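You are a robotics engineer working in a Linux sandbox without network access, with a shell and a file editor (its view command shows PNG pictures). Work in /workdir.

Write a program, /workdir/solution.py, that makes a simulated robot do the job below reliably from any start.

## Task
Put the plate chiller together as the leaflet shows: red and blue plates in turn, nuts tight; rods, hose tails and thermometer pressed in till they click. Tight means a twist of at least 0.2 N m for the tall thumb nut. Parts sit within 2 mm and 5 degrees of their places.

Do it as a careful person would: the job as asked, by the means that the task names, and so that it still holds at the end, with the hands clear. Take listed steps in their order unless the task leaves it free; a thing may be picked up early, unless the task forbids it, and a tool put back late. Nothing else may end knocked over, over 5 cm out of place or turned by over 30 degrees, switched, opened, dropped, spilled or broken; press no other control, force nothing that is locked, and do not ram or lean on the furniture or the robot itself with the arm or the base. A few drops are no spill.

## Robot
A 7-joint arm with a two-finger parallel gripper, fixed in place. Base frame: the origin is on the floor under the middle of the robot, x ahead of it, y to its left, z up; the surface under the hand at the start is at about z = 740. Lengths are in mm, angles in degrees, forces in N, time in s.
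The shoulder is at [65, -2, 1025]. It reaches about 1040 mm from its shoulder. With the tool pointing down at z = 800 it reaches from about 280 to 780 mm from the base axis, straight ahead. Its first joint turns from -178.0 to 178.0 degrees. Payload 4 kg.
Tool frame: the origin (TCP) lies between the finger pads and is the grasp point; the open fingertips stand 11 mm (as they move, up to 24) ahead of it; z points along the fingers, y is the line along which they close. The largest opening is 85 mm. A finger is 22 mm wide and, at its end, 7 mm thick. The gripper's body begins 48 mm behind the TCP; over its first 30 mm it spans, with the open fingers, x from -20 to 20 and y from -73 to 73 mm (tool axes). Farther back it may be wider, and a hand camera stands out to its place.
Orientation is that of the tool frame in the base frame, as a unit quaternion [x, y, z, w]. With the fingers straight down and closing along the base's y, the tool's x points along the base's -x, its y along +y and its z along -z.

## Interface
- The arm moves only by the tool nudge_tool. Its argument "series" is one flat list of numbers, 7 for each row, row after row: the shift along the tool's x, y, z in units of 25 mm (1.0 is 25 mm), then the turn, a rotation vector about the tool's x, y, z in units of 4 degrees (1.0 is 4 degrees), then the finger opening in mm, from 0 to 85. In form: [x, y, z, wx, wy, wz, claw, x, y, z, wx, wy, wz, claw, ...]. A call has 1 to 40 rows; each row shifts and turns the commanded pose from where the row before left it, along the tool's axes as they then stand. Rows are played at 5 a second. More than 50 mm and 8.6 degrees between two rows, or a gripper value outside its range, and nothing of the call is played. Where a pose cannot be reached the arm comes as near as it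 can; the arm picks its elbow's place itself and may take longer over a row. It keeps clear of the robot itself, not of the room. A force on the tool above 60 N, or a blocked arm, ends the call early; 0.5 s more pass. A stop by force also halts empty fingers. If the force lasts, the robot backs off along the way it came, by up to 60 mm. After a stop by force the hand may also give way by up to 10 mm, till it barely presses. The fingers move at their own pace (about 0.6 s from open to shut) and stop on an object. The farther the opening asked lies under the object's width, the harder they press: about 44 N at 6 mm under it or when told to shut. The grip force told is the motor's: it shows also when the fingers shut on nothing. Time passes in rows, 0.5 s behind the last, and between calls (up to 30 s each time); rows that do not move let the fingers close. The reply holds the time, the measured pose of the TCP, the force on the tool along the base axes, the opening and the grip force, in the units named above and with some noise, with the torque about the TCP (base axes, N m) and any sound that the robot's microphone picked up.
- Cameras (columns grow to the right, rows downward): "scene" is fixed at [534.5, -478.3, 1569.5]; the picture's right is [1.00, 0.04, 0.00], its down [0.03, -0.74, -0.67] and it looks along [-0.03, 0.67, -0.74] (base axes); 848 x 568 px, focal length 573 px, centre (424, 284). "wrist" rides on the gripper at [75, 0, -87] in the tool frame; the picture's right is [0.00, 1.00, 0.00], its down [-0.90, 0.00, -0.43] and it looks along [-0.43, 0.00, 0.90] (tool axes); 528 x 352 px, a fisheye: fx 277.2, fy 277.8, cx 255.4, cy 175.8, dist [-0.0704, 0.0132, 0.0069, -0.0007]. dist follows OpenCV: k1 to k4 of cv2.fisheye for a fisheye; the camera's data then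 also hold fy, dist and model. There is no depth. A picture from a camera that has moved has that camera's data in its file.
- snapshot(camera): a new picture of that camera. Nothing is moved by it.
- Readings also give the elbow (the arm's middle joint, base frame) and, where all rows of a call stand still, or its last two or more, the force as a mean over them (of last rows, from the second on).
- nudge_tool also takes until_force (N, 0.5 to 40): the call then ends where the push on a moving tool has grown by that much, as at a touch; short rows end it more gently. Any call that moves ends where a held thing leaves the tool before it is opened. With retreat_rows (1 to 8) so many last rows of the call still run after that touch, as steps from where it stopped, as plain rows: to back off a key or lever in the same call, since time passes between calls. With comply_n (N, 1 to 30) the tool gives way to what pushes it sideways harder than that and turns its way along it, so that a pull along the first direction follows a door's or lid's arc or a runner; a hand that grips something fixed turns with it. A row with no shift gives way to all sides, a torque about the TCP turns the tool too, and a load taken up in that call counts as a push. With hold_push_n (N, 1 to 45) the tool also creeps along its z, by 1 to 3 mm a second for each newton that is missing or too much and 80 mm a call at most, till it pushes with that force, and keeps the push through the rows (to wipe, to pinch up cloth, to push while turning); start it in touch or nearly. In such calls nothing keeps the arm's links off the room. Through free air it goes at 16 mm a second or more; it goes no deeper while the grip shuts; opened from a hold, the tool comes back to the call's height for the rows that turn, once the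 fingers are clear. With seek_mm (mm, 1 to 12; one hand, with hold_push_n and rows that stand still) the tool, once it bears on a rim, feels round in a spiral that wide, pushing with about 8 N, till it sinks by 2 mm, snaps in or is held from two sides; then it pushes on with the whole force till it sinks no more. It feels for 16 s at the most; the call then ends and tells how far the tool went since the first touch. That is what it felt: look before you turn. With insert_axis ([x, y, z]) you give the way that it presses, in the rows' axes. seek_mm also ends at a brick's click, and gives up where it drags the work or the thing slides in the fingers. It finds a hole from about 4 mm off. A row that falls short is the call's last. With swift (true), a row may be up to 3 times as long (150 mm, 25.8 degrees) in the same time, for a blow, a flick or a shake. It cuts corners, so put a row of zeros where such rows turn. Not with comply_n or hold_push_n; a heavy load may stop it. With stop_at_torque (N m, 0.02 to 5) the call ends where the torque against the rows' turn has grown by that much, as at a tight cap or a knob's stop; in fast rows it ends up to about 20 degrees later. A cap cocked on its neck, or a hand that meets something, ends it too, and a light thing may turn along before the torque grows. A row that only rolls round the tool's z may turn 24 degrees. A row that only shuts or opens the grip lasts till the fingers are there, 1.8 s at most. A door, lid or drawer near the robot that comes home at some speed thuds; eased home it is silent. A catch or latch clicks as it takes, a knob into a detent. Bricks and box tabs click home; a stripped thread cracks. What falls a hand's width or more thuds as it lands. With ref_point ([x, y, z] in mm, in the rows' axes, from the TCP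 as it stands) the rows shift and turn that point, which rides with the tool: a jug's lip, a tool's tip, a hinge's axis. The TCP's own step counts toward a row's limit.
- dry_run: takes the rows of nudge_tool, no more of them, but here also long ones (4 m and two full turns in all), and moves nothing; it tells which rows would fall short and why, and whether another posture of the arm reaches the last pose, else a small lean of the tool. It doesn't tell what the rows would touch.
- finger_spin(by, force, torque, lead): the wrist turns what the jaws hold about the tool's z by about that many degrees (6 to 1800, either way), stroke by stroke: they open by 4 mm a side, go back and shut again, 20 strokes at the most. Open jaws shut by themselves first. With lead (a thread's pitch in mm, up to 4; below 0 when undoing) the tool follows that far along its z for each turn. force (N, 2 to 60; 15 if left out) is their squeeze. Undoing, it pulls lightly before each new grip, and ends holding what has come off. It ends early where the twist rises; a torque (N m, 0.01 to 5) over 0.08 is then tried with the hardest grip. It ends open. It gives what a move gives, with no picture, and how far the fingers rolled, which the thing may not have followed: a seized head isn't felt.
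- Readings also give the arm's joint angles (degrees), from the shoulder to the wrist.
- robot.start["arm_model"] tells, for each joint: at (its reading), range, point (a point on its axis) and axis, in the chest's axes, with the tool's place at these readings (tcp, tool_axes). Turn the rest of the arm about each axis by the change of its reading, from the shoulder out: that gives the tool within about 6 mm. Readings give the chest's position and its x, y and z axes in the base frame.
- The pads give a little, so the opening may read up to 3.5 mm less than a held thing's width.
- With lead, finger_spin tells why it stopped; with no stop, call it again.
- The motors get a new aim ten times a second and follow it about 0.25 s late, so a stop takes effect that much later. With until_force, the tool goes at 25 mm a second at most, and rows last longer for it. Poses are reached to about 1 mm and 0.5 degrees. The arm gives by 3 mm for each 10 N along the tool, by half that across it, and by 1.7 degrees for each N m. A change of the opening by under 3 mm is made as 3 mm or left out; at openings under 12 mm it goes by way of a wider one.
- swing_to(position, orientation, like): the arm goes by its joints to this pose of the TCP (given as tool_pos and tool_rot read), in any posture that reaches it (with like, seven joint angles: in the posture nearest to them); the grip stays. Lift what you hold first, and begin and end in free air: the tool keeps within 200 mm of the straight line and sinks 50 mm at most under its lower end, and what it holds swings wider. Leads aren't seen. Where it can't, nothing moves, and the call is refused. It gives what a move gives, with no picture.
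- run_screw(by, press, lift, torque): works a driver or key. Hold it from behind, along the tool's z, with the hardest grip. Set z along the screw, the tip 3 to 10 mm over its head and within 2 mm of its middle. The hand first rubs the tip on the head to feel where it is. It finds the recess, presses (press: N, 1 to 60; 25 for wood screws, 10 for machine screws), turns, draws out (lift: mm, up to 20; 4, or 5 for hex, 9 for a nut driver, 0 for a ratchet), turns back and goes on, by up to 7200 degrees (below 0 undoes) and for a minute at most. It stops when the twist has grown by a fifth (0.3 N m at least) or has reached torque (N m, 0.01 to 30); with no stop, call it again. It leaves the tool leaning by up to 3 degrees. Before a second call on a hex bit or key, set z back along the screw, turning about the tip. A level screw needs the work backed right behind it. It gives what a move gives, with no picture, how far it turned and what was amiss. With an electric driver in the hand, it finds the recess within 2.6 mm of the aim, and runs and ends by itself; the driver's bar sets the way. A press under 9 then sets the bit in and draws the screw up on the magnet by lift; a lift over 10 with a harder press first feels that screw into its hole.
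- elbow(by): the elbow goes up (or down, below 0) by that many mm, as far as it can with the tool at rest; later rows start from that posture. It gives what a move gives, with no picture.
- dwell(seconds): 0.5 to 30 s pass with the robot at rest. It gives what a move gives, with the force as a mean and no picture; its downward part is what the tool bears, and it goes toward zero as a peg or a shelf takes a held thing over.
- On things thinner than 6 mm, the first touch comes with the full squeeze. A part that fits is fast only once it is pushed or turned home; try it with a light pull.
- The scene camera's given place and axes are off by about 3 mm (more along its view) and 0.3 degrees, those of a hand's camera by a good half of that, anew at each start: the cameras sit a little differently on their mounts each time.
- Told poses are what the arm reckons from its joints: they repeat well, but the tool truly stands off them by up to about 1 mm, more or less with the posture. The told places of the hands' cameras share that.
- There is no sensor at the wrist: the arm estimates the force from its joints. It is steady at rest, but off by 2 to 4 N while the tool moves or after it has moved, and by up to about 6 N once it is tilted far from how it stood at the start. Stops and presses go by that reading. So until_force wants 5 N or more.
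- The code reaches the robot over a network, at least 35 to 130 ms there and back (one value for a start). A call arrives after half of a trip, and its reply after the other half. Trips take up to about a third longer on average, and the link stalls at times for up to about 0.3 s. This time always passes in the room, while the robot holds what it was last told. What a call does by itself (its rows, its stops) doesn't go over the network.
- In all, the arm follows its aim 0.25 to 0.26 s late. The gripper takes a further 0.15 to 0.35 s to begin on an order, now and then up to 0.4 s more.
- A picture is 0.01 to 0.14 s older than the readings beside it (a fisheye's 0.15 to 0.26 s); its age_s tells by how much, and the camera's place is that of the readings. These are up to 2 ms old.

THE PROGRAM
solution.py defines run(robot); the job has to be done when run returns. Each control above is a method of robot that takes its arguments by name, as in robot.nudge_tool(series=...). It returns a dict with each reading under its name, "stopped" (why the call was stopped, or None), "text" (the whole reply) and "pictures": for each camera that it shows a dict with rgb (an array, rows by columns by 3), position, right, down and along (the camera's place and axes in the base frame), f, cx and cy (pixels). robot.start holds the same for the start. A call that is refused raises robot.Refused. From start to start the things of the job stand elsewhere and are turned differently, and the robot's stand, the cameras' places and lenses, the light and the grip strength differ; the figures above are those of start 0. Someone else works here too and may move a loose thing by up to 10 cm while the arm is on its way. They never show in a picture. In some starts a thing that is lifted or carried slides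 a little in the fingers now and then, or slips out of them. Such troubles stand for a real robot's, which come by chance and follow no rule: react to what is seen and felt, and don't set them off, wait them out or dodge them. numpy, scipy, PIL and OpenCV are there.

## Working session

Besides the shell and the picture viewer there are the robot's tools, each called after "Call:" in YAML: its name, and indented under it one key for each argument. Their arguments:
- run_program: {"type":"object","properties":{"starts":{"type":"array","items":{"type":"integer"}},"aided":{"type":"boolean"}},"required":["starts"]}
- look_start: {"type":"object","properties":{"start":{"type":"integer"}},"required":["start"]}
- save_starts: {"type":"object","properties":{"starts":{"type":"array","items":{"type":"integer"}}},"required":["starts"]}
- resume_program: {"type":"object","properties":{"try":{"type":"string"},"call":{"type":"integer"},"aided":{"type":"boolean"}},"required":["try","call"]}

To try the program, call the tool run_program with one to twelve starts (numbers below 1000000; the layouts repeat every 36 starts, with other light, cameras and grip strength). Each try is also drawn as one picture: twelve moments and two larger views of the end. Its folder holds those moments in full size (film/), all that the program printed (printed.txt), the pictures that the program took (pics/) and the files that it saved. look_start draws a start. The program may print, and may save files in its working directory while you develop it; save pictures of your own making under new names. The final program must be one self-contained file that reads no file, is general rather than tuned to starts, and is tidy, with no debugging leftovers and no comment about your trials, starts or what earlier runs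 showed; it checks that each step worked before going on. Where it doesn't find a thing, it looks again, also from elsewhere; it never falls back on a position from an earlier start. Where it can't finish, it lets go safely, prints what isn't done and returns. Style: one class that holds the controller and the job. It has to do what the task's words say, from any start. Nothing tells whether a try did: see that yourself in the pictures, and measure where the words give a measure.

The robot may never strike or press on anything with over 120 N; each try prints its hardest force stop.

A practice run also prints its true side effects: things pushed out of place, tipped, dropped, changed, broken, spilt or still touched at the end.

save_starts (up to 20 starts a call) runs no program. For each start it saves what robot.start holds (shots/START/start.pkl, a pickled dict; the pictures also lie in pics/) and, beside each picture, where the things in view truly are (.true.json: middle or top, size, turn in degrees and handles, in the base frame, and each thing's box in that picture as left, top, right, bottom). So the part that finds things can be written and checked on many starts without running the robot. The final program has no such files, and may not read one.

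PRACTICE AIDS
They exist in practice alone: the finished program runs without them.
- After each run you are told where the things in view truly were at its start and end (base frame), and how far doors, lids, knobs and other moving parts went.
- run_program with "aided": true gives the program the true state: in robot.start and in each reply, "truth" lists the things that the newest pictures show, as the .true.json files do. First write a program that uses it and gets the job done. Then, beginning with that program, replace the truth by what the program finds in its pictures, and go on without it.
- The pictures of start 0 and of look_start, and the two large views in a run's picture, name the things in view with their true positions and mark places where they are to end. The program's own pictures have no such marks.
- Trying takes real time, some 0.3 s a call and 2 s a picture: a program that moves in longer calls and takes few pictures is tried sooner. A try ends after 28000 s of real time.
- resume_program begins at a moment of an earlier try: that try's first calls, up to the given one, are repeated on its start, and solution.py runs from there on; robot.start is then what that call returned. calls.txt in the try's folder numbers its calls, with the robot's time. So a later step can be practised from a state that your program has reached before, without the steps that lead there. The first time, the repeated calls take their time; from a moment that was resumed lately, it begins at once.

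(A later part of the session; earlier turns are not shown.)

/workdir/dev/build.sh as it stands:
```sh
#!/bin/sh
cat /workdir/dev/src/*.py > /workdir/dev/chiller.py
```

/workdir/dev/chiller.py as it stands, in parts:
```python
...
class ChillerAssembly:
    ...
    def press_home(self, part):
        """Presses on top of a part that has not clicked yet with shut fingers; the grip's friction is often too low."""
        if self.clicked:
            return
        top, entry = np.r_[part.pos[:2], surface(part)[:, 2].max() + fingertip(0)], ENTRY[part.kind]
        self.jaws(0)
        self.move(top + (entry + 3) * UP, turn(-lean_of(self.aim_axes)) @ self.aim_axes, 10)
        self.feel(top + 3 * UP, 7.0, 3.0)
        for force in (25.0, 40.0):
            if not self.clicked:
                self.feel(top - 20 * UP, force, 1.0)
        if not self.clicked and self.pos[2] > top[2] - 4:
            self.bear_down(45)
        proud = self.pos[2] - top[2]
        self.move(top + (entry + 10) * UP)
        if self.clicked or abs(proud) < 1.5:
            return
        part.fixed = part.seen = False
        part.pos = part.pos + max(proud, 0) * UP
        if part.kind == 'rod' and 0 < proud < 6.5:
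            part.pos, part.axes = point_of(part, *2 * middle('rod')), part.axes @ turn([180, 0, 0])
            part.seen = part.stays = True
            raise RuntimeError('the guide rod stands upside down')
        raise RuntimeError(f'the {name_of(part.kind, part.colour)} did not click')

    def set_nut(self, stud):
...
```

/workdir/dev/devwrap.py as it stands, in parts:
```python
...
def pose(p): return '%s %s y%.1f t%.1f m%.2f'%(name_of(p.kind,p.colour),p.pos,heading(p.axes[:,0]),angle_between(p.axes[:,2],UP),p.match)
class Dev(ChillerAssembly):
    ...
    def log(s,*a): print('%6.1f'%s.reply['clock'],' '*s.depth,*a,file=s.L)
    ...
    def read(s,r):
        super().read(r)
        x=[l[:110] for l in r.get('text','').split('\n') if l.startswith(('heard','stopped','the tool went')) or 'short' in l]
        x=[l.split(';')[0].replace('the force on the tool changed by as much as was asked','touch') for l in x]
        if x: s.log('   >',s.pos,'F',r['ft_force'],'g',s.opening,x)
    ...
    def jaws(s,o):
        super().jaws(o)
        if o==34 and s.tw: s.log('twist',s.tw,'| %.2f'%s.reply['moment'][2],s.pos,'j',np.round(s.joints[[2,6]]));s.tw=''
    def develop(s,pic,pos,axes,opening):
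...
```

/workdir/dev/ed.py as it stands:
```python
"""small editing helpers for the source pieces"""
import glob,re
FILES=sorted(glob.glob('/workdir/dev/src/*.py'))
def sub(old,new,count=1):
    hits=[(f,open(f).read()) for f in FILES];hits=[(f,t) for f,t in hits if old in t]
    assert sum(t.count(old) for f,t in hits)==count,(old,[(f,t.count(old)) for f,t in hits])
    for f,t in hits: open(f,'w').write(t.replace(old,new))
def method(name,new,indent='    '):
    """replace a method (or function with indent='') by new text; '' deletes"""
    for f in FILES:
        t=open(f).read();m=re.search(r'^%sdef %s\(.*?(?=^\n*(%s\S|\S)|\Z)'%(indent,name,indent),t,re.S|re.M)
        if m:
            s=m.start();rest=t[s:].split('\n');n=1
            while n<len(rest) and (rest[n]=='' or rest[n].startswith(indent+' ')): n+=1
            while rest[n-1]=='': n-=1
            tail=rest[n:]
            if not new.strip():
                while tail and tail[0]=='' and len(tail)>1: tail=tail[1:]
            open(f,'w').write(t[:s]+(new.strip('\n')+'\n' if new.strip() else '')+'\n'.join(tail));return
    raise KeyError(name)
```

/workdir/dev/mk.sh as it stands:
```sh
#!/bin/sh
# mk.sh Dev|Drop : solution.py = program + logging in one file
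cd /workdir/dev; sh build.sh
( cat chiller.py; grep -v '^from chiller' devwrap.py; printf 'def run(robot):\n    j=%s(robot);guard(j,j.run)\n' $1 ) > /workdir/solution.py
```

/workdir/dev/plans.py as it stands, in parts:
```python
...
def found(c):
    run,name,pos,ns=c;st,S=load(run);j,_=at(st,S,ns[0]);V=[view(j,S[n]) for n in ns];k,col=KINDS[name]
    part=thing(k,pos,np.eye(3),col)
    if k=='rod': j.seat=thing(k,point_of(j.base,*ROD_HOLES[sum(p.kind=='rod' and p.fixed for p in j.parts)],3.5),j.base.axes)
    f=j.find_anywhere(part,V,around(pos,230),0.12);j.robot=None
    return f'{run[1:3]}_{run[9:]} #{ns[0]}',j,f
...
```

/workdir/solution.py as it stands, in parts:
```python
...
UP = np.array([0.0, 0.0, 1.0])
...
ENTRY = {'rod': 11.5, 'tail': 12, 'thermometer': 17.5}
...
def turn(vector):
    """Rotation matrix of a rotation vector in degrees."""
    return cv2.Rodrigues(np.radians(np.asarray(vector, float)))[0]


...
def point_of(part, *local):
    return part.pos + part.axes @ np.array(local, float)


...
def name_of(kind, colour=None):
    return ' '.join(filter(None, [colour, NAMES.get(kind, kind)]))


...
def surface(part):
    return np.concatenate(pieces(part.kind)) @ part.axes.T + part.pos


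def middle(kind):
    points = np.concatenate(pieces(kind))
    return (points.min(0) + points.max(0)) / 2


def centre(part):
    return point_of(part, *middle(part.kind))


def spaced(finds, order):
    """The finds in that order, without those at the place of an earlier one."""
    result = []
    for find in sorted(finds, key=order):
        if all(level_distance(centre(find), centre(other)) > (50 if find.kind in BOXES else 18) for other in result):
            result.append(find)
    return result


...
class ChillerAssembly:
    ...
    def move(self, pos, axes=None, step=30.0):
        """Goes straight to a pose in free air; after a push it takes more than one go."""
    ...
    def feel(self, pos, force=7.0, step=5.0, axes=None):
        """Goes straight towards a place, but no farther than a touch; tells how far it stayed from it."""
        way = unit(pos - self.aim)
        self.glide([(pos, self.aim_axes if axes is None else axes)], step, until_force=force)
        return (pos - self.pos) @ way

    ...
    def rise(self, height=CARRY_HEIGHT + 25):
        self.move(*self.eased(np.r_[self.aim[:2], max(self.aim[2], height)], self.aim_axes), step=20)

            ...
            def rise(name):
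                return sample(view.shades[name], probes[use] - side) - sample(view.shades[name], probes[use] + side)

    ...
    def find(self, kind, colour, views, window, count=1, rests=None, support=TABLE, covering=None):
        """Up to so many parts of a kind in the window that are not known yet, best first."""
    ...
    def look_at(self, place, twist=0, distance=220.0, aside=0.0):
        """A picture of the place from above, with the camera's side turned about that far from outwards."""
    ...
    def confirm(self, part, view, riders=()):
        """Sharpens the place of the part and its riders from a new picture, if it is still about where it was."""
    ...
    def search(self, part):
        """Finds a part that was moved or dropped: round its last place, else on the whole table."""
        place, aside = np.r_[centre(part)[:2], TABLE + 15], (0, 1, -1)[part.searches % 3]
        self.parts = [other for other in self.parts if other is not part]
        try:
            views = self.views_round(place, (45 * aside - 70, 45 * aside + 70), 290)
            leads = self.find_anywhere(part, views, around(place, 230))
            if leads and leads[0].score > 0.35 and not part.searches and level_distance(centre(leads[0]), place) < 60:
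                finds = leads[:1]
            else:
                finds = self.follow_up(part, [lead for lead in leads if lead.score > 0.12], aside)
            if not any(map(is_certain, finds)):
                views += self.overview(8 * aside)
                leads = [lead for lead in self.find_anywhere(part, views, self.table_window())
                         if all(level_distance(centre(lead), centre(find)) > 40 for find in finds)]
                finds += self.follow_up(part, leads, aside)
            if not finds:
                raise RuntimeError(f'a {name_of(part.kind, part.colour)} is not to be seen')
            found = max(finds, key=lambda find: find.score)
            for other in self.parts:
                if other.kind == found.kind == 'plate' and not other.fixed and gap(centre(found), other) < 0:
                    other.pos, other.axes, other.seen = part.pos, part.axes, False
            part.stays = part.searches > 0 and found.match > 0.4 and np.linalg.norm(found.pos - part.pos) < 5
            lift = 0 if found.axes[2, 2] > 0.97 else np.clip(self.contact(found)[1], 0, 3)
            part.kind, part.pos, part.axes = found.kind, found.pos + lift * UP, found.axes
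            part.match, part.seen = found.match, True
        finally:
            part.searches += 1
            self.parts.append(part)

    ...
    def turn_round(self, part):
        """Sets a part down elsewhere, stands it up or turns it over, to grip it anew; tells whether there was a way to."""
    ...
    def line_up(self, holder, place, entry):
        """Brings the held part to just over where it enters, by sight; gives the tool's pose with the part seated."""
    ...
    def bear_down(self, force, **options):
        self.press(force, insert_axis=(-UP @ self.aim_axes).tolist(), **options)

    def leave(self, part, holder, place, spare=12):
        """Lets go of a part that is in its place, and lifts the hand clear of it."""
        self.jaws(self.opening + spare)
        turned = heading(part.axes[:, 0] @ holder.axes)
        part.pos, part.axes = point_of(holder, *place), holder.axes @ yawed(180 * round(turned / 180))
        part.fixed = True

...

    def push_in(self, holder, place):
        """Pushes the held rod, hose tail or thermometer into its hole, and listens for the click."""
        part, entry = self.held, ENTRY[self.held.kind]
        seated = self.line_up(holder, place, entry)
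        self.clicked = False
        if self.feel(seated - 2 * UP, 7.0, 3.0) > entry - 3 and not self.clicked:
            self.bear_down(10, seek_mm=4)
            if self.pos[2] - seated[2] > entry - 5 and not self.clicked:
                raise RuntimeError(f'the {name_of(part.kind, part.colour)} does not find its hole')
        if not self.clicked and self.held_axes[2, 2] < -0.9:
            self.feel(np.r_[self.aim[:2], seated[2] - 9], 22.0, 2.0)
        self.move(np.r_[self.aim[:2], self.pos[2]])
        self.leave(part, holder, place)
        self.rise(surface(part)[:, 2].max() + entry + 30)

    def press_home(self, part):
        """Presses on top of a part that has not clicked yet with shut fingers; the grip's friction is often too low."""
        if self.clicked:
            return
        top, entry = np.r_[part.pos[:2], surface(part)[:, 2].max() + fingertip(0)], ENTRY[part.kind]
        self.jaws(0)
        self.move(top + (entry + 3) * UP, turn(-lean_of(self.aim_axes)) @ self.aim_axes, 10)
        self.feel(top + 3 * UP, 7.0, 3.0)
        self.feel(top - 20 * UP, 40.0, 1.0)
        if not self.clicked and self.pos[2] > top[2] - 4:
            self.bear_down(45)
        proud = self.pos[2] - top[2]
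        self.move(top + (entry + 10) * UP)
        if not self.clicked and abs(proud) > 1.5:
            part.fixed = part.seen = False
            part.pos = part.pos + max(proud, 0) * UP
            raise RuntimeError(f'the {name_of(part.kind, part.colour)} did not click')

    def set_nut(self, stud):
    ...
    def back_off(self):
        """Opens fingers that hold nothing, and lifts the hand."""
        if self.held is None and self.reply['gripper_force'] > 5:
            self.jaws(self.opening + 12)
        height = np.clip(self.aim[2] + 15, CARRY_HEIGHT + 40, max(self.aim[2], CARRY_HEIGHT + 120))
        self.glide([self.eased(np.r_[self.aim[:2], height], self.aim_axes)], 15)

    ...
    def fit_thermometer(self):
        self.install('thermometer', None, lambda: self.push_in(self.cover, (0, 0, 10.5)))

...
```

```bash
cd /workdir; cat dev/src/30_see.py
```

```text
    # ---- Seeing

    def develop(self, picture, pos, axes, opening):
        """A wrist picture with its shades and the pixels that the hand leaves free."""
        rgb = picture['rgb']
        tone = np.log(cv2.GaussianBlur(rgb.astype(np.float32), (0, 0), 1.0) + 8).reshape(-1, 3)
        colour = np.stack([tone[:, 0] - tone[:, 1], tone[:, 2] - tone[:, 1], tone[:, 1]], 1)
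        green = (colour[:, 0] < -0.08) & (colour[:, 1] < 0) & (colour[:, 1] > -0.25) & (colour[:, 2] > 4)
        if green.mean() > 0.05 or self.table_colour is None:
            self.table_colour = np.median(colour[green], 0)
        view = SimpleNamespace(eye=np.array(picture['position']), fx=picture['f'], fy=picture['fy'], cx=picture['cx'],
                               cy=picture['cy'], dist=list(picture['dist']), shades=shades(rgb, self.table_colour),
                               lens=np.array([picture['right'], picture['down'], picture['along']]).T)
        rows, columns = np.indices(rgb.shape[:2])
        view.free = np.uint8(np.hypot(columns - view.cx, rows - view.cy) < 0.97 * view.fx)
        self.paint(view, view.free, [points @ axes.T + pos for points in hand_pieces(round(opening))[:9]], 0)
        return view

    def paint(self, view, image, point_sets, value):
        for points in point_sets:
            hull = cv2.convexHull(np.int32(np.round(project(view, self.mount, points))))
            cv2.fillConvexPoly(image, hull, value)

    def free_pixels(self, view, covering):
        free = view.free.copy()
        for part in covering:
            self.paint(view, free, [points @ part.axes.T + part.pos for points in pieces(part.kind)], 0)
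        return cv2.erode(free, np.ones((3, 3), np.uint8)).astype(np.float32)

    def merged(self, views, shade, points, covering=()):
        """A shade at a sheet of points, merged over the views."""
        total, weights = np.zeros(points.shape[:2], np.float32), np.full(points.shape[:2], 1e-9, np.float32)
        for view in views:
            pixels = np.float32(project(view, self.mount, points))
            ray = camera_pose(view, self.mount)[0] - points
            weight = cv2.remap(self.free_pixels(view, covering), pixels, None, cv2.INTER_LINEAR)
            weight *= (400 * ray[..., 2] / (ray ** 2).sum(-1)) ** 3
            total += weight * cv2.remap(view.shades[shade], pixels, None, cv2.INTER_LINEAR)
            weights += weight
        return total / weights

    def overhead(self, views, shade, height, window, cell, covering=()):
        """A shade on a level plane within the window (x, y, x, y)."""
        return self.merged(views, shade, plane(window, height, cell), covering)

    def measure_lines(self, part, view, reach, covering):
        """Where the picture shows the part's lines: their points, directions across, places that way, clearness."""
        eye = camera_pose(view, self.mount)[0]
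        lines = outline(part, eye)
        local = np.concatenate([line[0] for line in lines])
        index = np.concatenate([np.full(len(line[0]), i) for i, line in enumerate(lines)])
        points = local @ part.axes.T + part.pos
        pixels = project(view, self.mount, points)
        along = project(view, self.mount, points + np.concatenate([line[1] for line in lines]) @ part.axes.T) - pixels
        across = unit(along) @ [[0, 1], [-1, 0]]
        sight = points + unit(eye - points) * np.r_[1.5, 3:90:4][:, None, None]
        seen = (sample(self.free_pixels(view, covering), pixels) > 0.9) & (gap(sight, part).min(0) > -0.25)
        for other in self.parts:
            if other is not part and other is not self.held and level_distance(other.pos, part.pos) < 130:
                seen &= gap(sight, other).min(0) > -1.0
        steps = np.arange(-reach - 0.5, reach + 0.6, 0.5)
        zoom = max(1.0, 190 / np.linalg.norm(eye - centre(part)))
        probes = pixels[:, None] + zoom * steps[:, None] * across[:, None]
        strength = np.zeros(probes.shape[:2])
        for shade, cord in {line[2:] for line in lines}:
            use = seen & np.isin(index, [i for i, line in enumerate(lines) if line[2:] == (shade, cord)])
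            side = across[use, None] * (max(1.5, 2.5 * view.fx / np.linalg.norm(eye - part.pos)) if cord else 1.0)

            def rise(name):
                return sample(view.shades[name], probes[use] - side) - sample(view.shades[name], probes[use] + side)

            if cord:
                image = view.shades[shade]
                strength[use] = (2 * sample(image, probes[use]) - sample(image, probes[use] - side)
                                 - sample(image, probes[use] + side))
            elif shade == 'any':
                strength[use] = np.sqrt(rise('light') ** 2 + 4 * rise('u') ** 2 + 4 * rise('v') ** 2)
            else:
                strength[use] = rise(shade)
        inner = strength[:, 1:-1]
        peaks = (inner >= strength[:, :-2]) & (inner > strength[:, 2:])
        best = np.argmax(peaks * np.sqrt(np.maximum(inner, 0)) * np.exp(-(steps[1:-1] / reach) ** 2), 1) + 1
        rows = np.arange(len(best))
        before, peak, after = (strength[rows, best + i] for i in (-1, 0, 1))
        offset = steps[best] + 0.25 * np.clip((after - before) / (2 * peak - before - after + 1e-9), -1, 1)
        clear = np.clip(peak / 0.15 - 0.2, 0, 1) * peaks[rows, best - 1]
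        return local[seen], across[seen] / zoom, (offset + (pixels * across).sum(1) / zoom)[seen], clear[seen]

    def fit(self, part, views, doubt=(5, 5, 0, 0, 0, 5), reach=(5, 3, 2, 2), covering=(), riders=(), calibrate=False):
        """Shifts and turns the part and its riders, each way within its doubt, till their lines lie on the pictures'."""
        scale = np.r_[doubt, np.array([3, 3, 3, 0.3, 0.3, 0.3]) * calibrate]
        group = [(member, member.pos, member.axes) for member in (part, *riders)]
        hub, mount, loose = centre(part), self.mount, np.flatnonzero(scale)

        def shifted(points, change):
            return hub + change[:3] * scale[:3] + (points - hub) @ turn(change[3:6] * scale[3:6]).T

        def misses(change):
            lens = mount + change[6:] * scale[6:]
            return np.concatenate([(project(view, lens, shifted(points, change)) * across).sum(1) - found
                                   for view, points, across, found, _ in lines])

        change, part.match = np.zeros(12), 0.0
        for pixels in reach:
            lines = [(view, local @ axes.T + pos, *rest) for view, (member, pos, axes) in product(views, group)
                     for local, *rest in [self.measure_lines(member, view, pixels, covering)]]
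            clear = np.concatenate([line[4] for line in lines])
            if len(clear) < 12:
                return 0.0
            miss = misses(change)
            slopes = np.stack([(misses(change + 0.01 * np.eye(12)[i]) - miss) / 0.01 for i in loose], 1)
            step = np.zeros(len(loose))
            for _ in range(5):
                weight = 0.4 * clear / (1 + ((miss + slopes @ step) / (0.3 * pixels)) ** 2) ** 2
                step = -np.linalg.solve(slopes.T * weight @ slopes + np.eye(len(loose)),
                                        slopes.T * weight @ miss + change[loose])
            change[loose] += step
            self.mount = mount + change[6:] * scale[6:]
            for member, pos, axes in group:
                member.pos, member.axes = shifted(pos, change), turn(change[3:6] * scale[3:6]) @ axes
        part.match = float(np.sum(clear * np.exp(-(misses(change) / 0.9) ** 2)) / (len(clear) + 6))
        return part.match

    def views_of(self, place, views, count=3):
        """The nearest views that show the place."""
        showing = [view for view in views if sample(view.free, project(view, self.mount, place[None]))[0]]
        return sorted(showing, key=lambda view: np.linalg.norm(camera_pose(view, self.mount)[0] - place))[:count]

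    def candidates(self, kind, colour, views, window, covering, count, rest, support):
        """Places where the part's shade has its shape: score, place, heading."""
        tilt, anchor = rest
        cell = 3.0 if kind in ('base', 'block', 'cover') else 2.0

        def lying(yaw):
            return resting(kind, np.zeros(2), yawed(yaw) @ turn([0, tilt, 0]), support, colour, anchor)

        image = self.overhead(views, SHADES.get(kind, colour), point_of(lying(0), 0, 0, anchor)[2], window, cell, covering)
        best, best_yaw = np.zeros(image.shape, np.float32), np.zeros(image.shape)
        for yaw in range(0, 180, 4) if kind in BOXES else range(0, 360, 20) if tilt % 180 else [0]:
            score = cv2.filter2D(image, -1, stencil(lying(yaw), cell), borderType=cv2.BORDER_CONSTANT)
            best_yaw[score > best] = yaw
            best = np.maximum(best, score)
        best *= self.on_table(window, cell)
        for _ in range(count):
            _, score, _, (column, row) = cv2.minMaxLoc(best)
            if score > LEAST_SCORE[kind]:
                yield score, window[:2] + cell * np.array([column, row]), best_yaw[row, column]
            cv2.circle(best, (column, row), int((60 if kind in BOXES else 20) / cell), 0, -1)

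    def find(self, kind, colour, views, window, count=1, rests=None, support=TABLE, covering=None):
        """Up to so many parts of a kind in the window that are not known yet, best first."""
        covering = self.parts if covering is None else covering
        found = []
        for tilt, anchor in rests or RESTS[kind]:
            round_from_above = kind not in BOXES and not tilt % 180
            turns = 1 if round_from_above else {'block': 2, 'rod': 2, 'tail': 2, 'nut': 8, 'thermometer': 12}.get(kind, 1)
            shifts = {'block': (0, -12, 12), 'rod': (0, -8, 8)}.get(kind, (0,))
            for score, place, yaw in self.candidates(kind, colour, views, window, covering, count + 1, (tilt, anchor), support):
                near = self.views_of(np.r_[place, support + 15], views)
                trials = [resting(kind, place + shift * yawed(yaw)[:2, 0], yawed(yaw + 360 * i / turns) @ turn([0, tilt, 0]),
                                  support, colour, anchor) for i, shift in product(range(turns), shifts)]
                for part in trials if near else []:
                    if kind == 'thermometer':
                        self.fit(part, near, (5, 5, 0, 0, 0, 15), (8, 5, 3), covering)
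                    self.fit(part, near, (4, 4, 0, 0, 0, 0 if round_from_above else 10), covering=covering)
                part = max(trials, key=lambda trial: trial.match)
                part.score = score
                if part.match > LEAST_MATCH[kind] and not self.is_known(part):
                    found.append(part)
        return spaced(found, lambda part: -part.score * part.match)[:count]

    def is_known(self, part):
        return any(other.kind == part.kind and other.colour == part.colour
                   and np.linalg.norm(centre(other) - centre(part)) < 6 for other in self.parts)

    def unexplained(self, view, part):
        """The view with the part's tint only: blind off the table and where a known thing shows that tint too."""
        tint, layers = TINTS.get(part.kind, part.colour), []
        for other in self.parts:
            for index, points in enumerate(pieces(other.kind)):
                ground = BLIND if other.kind in ALIKE[tint] or other.colour == tint and other.kind != 'rack' else PLAIN
                if other.kind in SIMILAR[tint] and index < len(BOXES[other.kind]):
                    ground = SIMILAR_GROUND
                layers.append((points @ other.axes.T + other.pos, ground))
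        border = np.linspace(self.table_outline, np.roll(self.table_outline, -1, 0), 30, axis=1).reshape(-1, 2)
        pixels = project(view, self.mount, border @ np.eye(2, 3) + TABLE * UP)
        grounds = cv2.erode(cv2.fillPoly(np.zeros_like(view.free), [np.int32(pixels)], PLAIN), np.ones((7, 7)))
        for points, ground in sorted(layers, key=lambda layer: layer[0][:, 2].max()):
            self.paint(view, grounds, [points], ground)
        similar = cv2.dilate(np.uint8(grounds * view.free == SIMILAR_GROUND), np.ones((5, 5))) > 0
        shade, light = view.shades[tint].copy(), view.shades['light'][similar]
        if similar.any():
            light = light / np.median(light)
            finer = {'grey': (light - 1.2) / 0.4, 'wood': view.shades['brass'][similar] * (light > 0.5)}
            shade[similar] *= np.clip(finer.get(tint, 1), 0, 1)
        return SimpleNamespace(**{**vars(view), 'shades': {'tint': shade, 'all': np.ones_like(shade)},
                                  'free': cv2.erode(view.free * (grounds != BLIND), np.ones((3, 3)))})

    def stands_out(self, part, views):
        """How much more of the unexplained tint there is on the part than beside it."""
        def share(points):
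            tint, seen = (self.merged(views, shade, (points @ part.axes.T + centre(part))[None]).mean() for shade in ('tint', 'all'))
            return tint / (0.8 * seen + 0.2)

        inside, beside, _ = probes(part.kind, part.colour)
        return share(inside) - 0.7 * share(beside)

    def blots(self, part, views, window):
        """The places in the window that show most of the unexplained tint."""
        size = np.abs(probes(part.kind, part.colour)[0]).max()
        image = np.max([gaussian_filter(self.overhead(views, 'tint', TABLE + height, window, 4.0), size / 10)
                        for height in (10, 40, 70)], 0) * self.on_table(window, 4.0)
        least = max(0.4 * image.max(), 0.01)
        for _ in range(3):
            _, score, _, spot = cv2.minMaxLoc(image)
            if score > least:
                yield window[:2] + 4.0 * np.array(spot)
            cv2.circle(image, spot, int(size / 3), 0, -1)

    def hunt(self, part, views, place):
        """Poses near the place, at any height and slant, in which the part covers the tint and is clear of the rest."""
        inside, beside, body = probes(part.kind, part.colour)
        size, cell, random = np.abs(body).max(), 3.0, np.random.default_rng(part.searches)
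        grid = np.stack([plane(around(place, 1.4 * size + 20), z, cell) for z in np.arange(TABLE - 6, TABLE + 135, cell)], 2)
        tint = np.stack([self.merged(views, 'tint', grid[:, :, level]) for level in range(grid.shape[2])], 2)
        solid = grid[..., 2] < TABLE - 1
        for other in self.parts:
            if level_distance(other.pos, place) < 2 * size + 200:
                solid |= np.logical_or.accumulate(gap(grid, other)[..., ::-1] < -1.5, 2)[..., ::-1]

        def mean_at(volume, points):
            index = np.int32(np.round((hubs[..., None, :] + points @ np.swapaxes(axes, -1, -2) - grid[0, 0, 0]) / cell))
            x, y, z = np.moveaxis(np.clip(index, 0, np.array(volume.shape)[[1, 0, 2]] - 1), -1, 0)
            return volume[y, x, z].mean(-1)

        count = 6000
        angles = np.c_[random.uniform(0, 360, count), random.choice([tilt for tilt, _ in RESTS[part.kind]], count),
                       random.uniform(0, 360, count) * random.integers(0, 2, count)]
        axes = Rotation.from_euler('ZYX', angles, degrees=True).as_matrix()[:, None]
        hubs = np.c_[random.normal(place, size / 5 + 3, (count, 2)), TABLE + random.uniform(0, 100, count)][:, None]
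        for share, keep in ((0.25, 100), (0.2, 60), (0.15, 40), (0.1, 24), (0.07, 16), (0.05, 10), (0.03, 8), (0.02, 8)):
            soft = gaussian_filter(tint, 0.4 * share * size / cell)
            scores = mean_at(soft, inside) - 0.7 * mean_at(soft, beside) - 2 * soft.max() * mean_at(solid, body)
            best = np.argsort(-scores.max(1))[:keep]
            hubs, axes = (poses[best, scores[best].argmax(1), None] for poses in (hubs, axes))
            steps = random.normal(0, 1, (keep, 40, 6)) * np.linspace(0, 0.6 * share, 40)[:, None]
            hubs = hubs + steps[..., :3] * (size + 20)
            axes = Rotation.from_rotvec(1.5 * steps[..., 3:].reshape(-1, 3)).as_matrix().reshape(keep, 40, 3, 3) @ axes
        trials = [thing(part.kind, hub - pose @ middle(part.kind), pose, part.colour)
                  for hub, own in zip(hubs[:, 0], axes[:, 0]) for pose in (own, own @ turn([180, 0, 0]))
                  if part.kind not in BOXES or pose[2, 2] > -0.2]
        if part.kind in ('nut', 'thermometer'):
            trials += [self.settled(resting(part.kind, hubs[0, 0], yawed(yaw) @ turn([0, tilt, 0]), TABLE))
                       for tilt in (0, 42, 80, 180) for yaw in (range(0, 360, 30) if tilt % 180 else [0])]
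        return trials

    def settled(self, part):
        """The part, raised from the table to where it would come to rest on the things there."""
        points = surface(part) + np.arange(0, 110, 1.5)[:, None, None] * UP
        blocked = np.any([(gap(points, other) < -1).mean(1) > 0.04 for other in self.parts if other.kind != 'leaflet'], 0)
        part.pos = part.pos + 1.5 * np.flatnonzero(np.r_[True, blocked])[-1] * UP
        return part

    def contact(self, part):
        """How far the part would float, and how far be inside other things; an upright one may stand in a hole or round a pin."""
        points = surface(part)
        near = [other for other in self.parts if level_distance(other.pos, part.pos) < 300]
        gaps = np.min([points[:, 2] - TABLE] + [gap(points, other) for other in near], 0)
        floating = min([gaps.min()] + [gap(surface(other), part).min() for other in near])
        return floating, -np.percentile(gaps, 30 if part.axes[2, 2] > 0.97 else 0)

    def on_table(self, window, cell):
        mask = np.zeros(plane(window, 0, cell).shape[:2], np.uint8)
        cv2.fillConvexPoly(mask, np.int32((self.table_outline - window[:2]) / cell), 1)
        return cv2.dilate(mask, np.ones((7, 7), np.uint8))

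    def find_table(self, views):
        window = around(self.shoulder, 1000)
        green = np.uint8(self.overhead(views, 'table', TABLE, window, 5.0) > 0.6)
        green = cv2.morphologyEx(cv2.morphologyEx(green, cv2.MORPH_OPEN, np.ones((3, 3))), cv2.MORPH_CLOSE, np.ones((9, 9)))
        border = max(cv2.findContours(green, cv2.RETR_EXTERNAL, cv2.CHAIN_APPROX_NONE)[0], key=cv2.contourArea)
        self.table_outline = cv2.convexHull(border)[:, 0] * 5.0 + window[:2]
        self.table_axis = unit(max(np.diff(cv2.boxPoints(cv2.minAreaRect(border)), axis=0), key=np.linalg.norm))

    def table_window(self):
        return np.r_[self.table_outline.min(0) - 30, self.table_outline.max(0) + 30]

    def find_leaflet(self, views):
        """The leaflet, by its lower edge: a long pale strip with the table before it and at both ends."""
        window, cell = self.table_window(), 4.0
        pale = self.overhead(views, 'grey', TABLE + 8, window, cell)
        green = self.overhead(views, 'table', TABLE + 8, window, cell)
        grid = np.stack(np.meshgrid(*[np.arange(-62, 63) * cell] * 2), -1)
        best = (0, None)
        for yaw in range(0, 360, 2):
            x, y = np.moveaxis(grid @ yawed(yaw)[:2, :2], -1, 0)
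            strip = (abs(x) < 210) & (y > 2) & (y < 26)
            front = (abs(x) < 210) & (y < -2) & (y > -18)
            ends = (abs(x) > 216) & (abs(x) < 240) & (abs(y) < 20)
            score = (cv2.filter2D(pale, -1, np.float32(strip / strip.sum()))
                     * cv2.filter2D(green, -1, np.float32(front / front.sum() + 0.5 * ends / ends.sum())))
            _, top, _, spot = cv2.minMaxLoc(score)
            if top > best[0]:
                best = top, thing('leaflet', np.r_[window[:2] + cell * np.array(spot), TABLE], yawed(yaw) @ turn([-28.7, 0, 0]))
        leaflet = best[1]
        leaflet.score = best[0]
        self.fit(leaflet, self.views_of(leaflet.pos, views), (8, 8, 0, 0, 0, 3), (8, 5, 3, 2))
        return leaflet
```

```bash
cd /workdir; cat > /tmp/e.py <<'E'
import sys; sys.path.insert(0,'/workdir/dev')
from ed import *
method('push_in','''    def push_in(self, holder, place):
        """Pushes the held rod, hose tail or thermometer into its hole; a rod's wrong end stops a few mm short."""
        part, entry = self.held, ENTRY[self.held.kind]
        seated = self.line_up(holder, place, entry)
        self.clicked = False
        if self.feel(seated - 2 * UP, 7.0, 3.0) > entry - 1 and not self.clicked:
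            self.bear_down(10, seek_mm=4)
        if not self.clicked and self.pos[2] - seated[2] < entry - 2 and self.held_axes[2, 2] < -0.9:
            self.feel(np.r_[self.aim[:2], seated[2] - 9], 22.0, 2.0)
        short = 0 if self.clicked else self.pos[2] - seated[2]
        if short > 0.55 * entry:
            raise RuntimeError(f'the {name_of(part.kind, part.colour)} does not find its hole')
        self.move(np.r_[self.aim[:2], self.pos[2]])
        self.leave(part, holder, place)
        self.rise(surface(part)[:, 2].max() + entry + 30)
        if part.kind == 'rod' and short > 3.4:
            part.pos, part.fixed, part.stays = part.pos + short * UP, False, True
            swap_ends(part)
            raise RuntimeError('the guide rod is upside down')
''')
sub("""        if self.clicked or abs(proud) < 1.5:
            return
        part.fixed = part.seen = False
        part.pos = part.pos + max(proud, 0) * UP
        if part.kind == 'rod' and 0 < proud < 6.5:
            part.pos, part.axes = point_of(part, *2 * middle('rod')), part.axes @ turn([180, 0, 0])
            part.seen = part.stays = True
            raise RuntimeError('the guide rod stands upside down')
        raise RuntimeError(f'the {name_of(part.kind, part.colour)} did not click')
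""","""        if not self.clicked and abs(proud) > 1.5:
            part.fixed = part.seen = False
            part.pos = part.pos + max(proud, 0) * UP
            raise RuntimeError(f'the {name_of(part.kind, part.colour)} did not click')
""")
sub("""def spaced(finds, order):""","""def swap_ends(part):
    part.pos, part.axes = point_of(part, *2 * middle(part.kind)), part.axes @ turn([180, 0, 0])


def spaced(finds, order):""")
sub("""            found = max(finds, key=lambda find: find.score)
""","""            found = max(finds, key=lambda find: find.score)
            if found.kind == 'rod' and found.axes[:, 2] @ part.axes[:, 2] < -0.8:
                swap_ends(found)
""")
E
python3 /tmp/e.py
cat >> dev/devwrap.py <<'E'
class Rods(Dev):
    """practises a rod that is taken the wrong way round, and the thermometer on the pressure plate where it lies"""
    loose_cover=False
    def sight_chiller(s,view):
        return s.confirm(s.cover,view) if s.loose_cover else super().sight_chiller(view)
    def loose(s,kind,colour):
        parts=super().loose(kind,colour)
        return [p for p in parts if p is s.prefer] or parts
    prefer=None
    def fit_rods(s):
        try:
            p=s.prefer=s.loose('rod',None)[0]
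            s.turn_round(p)
            if not p.seen or not s.confirm(p,s.look_at(centre(p))): s.search(p)
            s.log('FLIP',pose(p));swap_ends(p)
        except RuntimeError as e:
            s.log('!! PREP',e);s.back_off()
        super().fit_rods()
        s.loose_cover=True
        if not s.confirm(s.cover,s.look_at(s.cover.pos)): s.search(s.cover)
        s.fit_thermometer()
        raise RuntimeError('enough')
E
python3 - <<'E'
t=open('/workdir/dev/devwrap.py').read()
t=t.replace("        if o==34 and s.tw:","        if o==0: s.log('shut %.1f'%s.opening)\n        if o==34 and s.tw:")
t=t.replace("if o==0: s.log","if o==0 and not s.tw: s.log")
open('/workdir/dev/devwrap.py','w').write(t)
E
sh dev/mk.sh Rods; python3 -c "import ast;ast.parse(open('/workdir/solution.py').read())"
```

```text
(no output)
```

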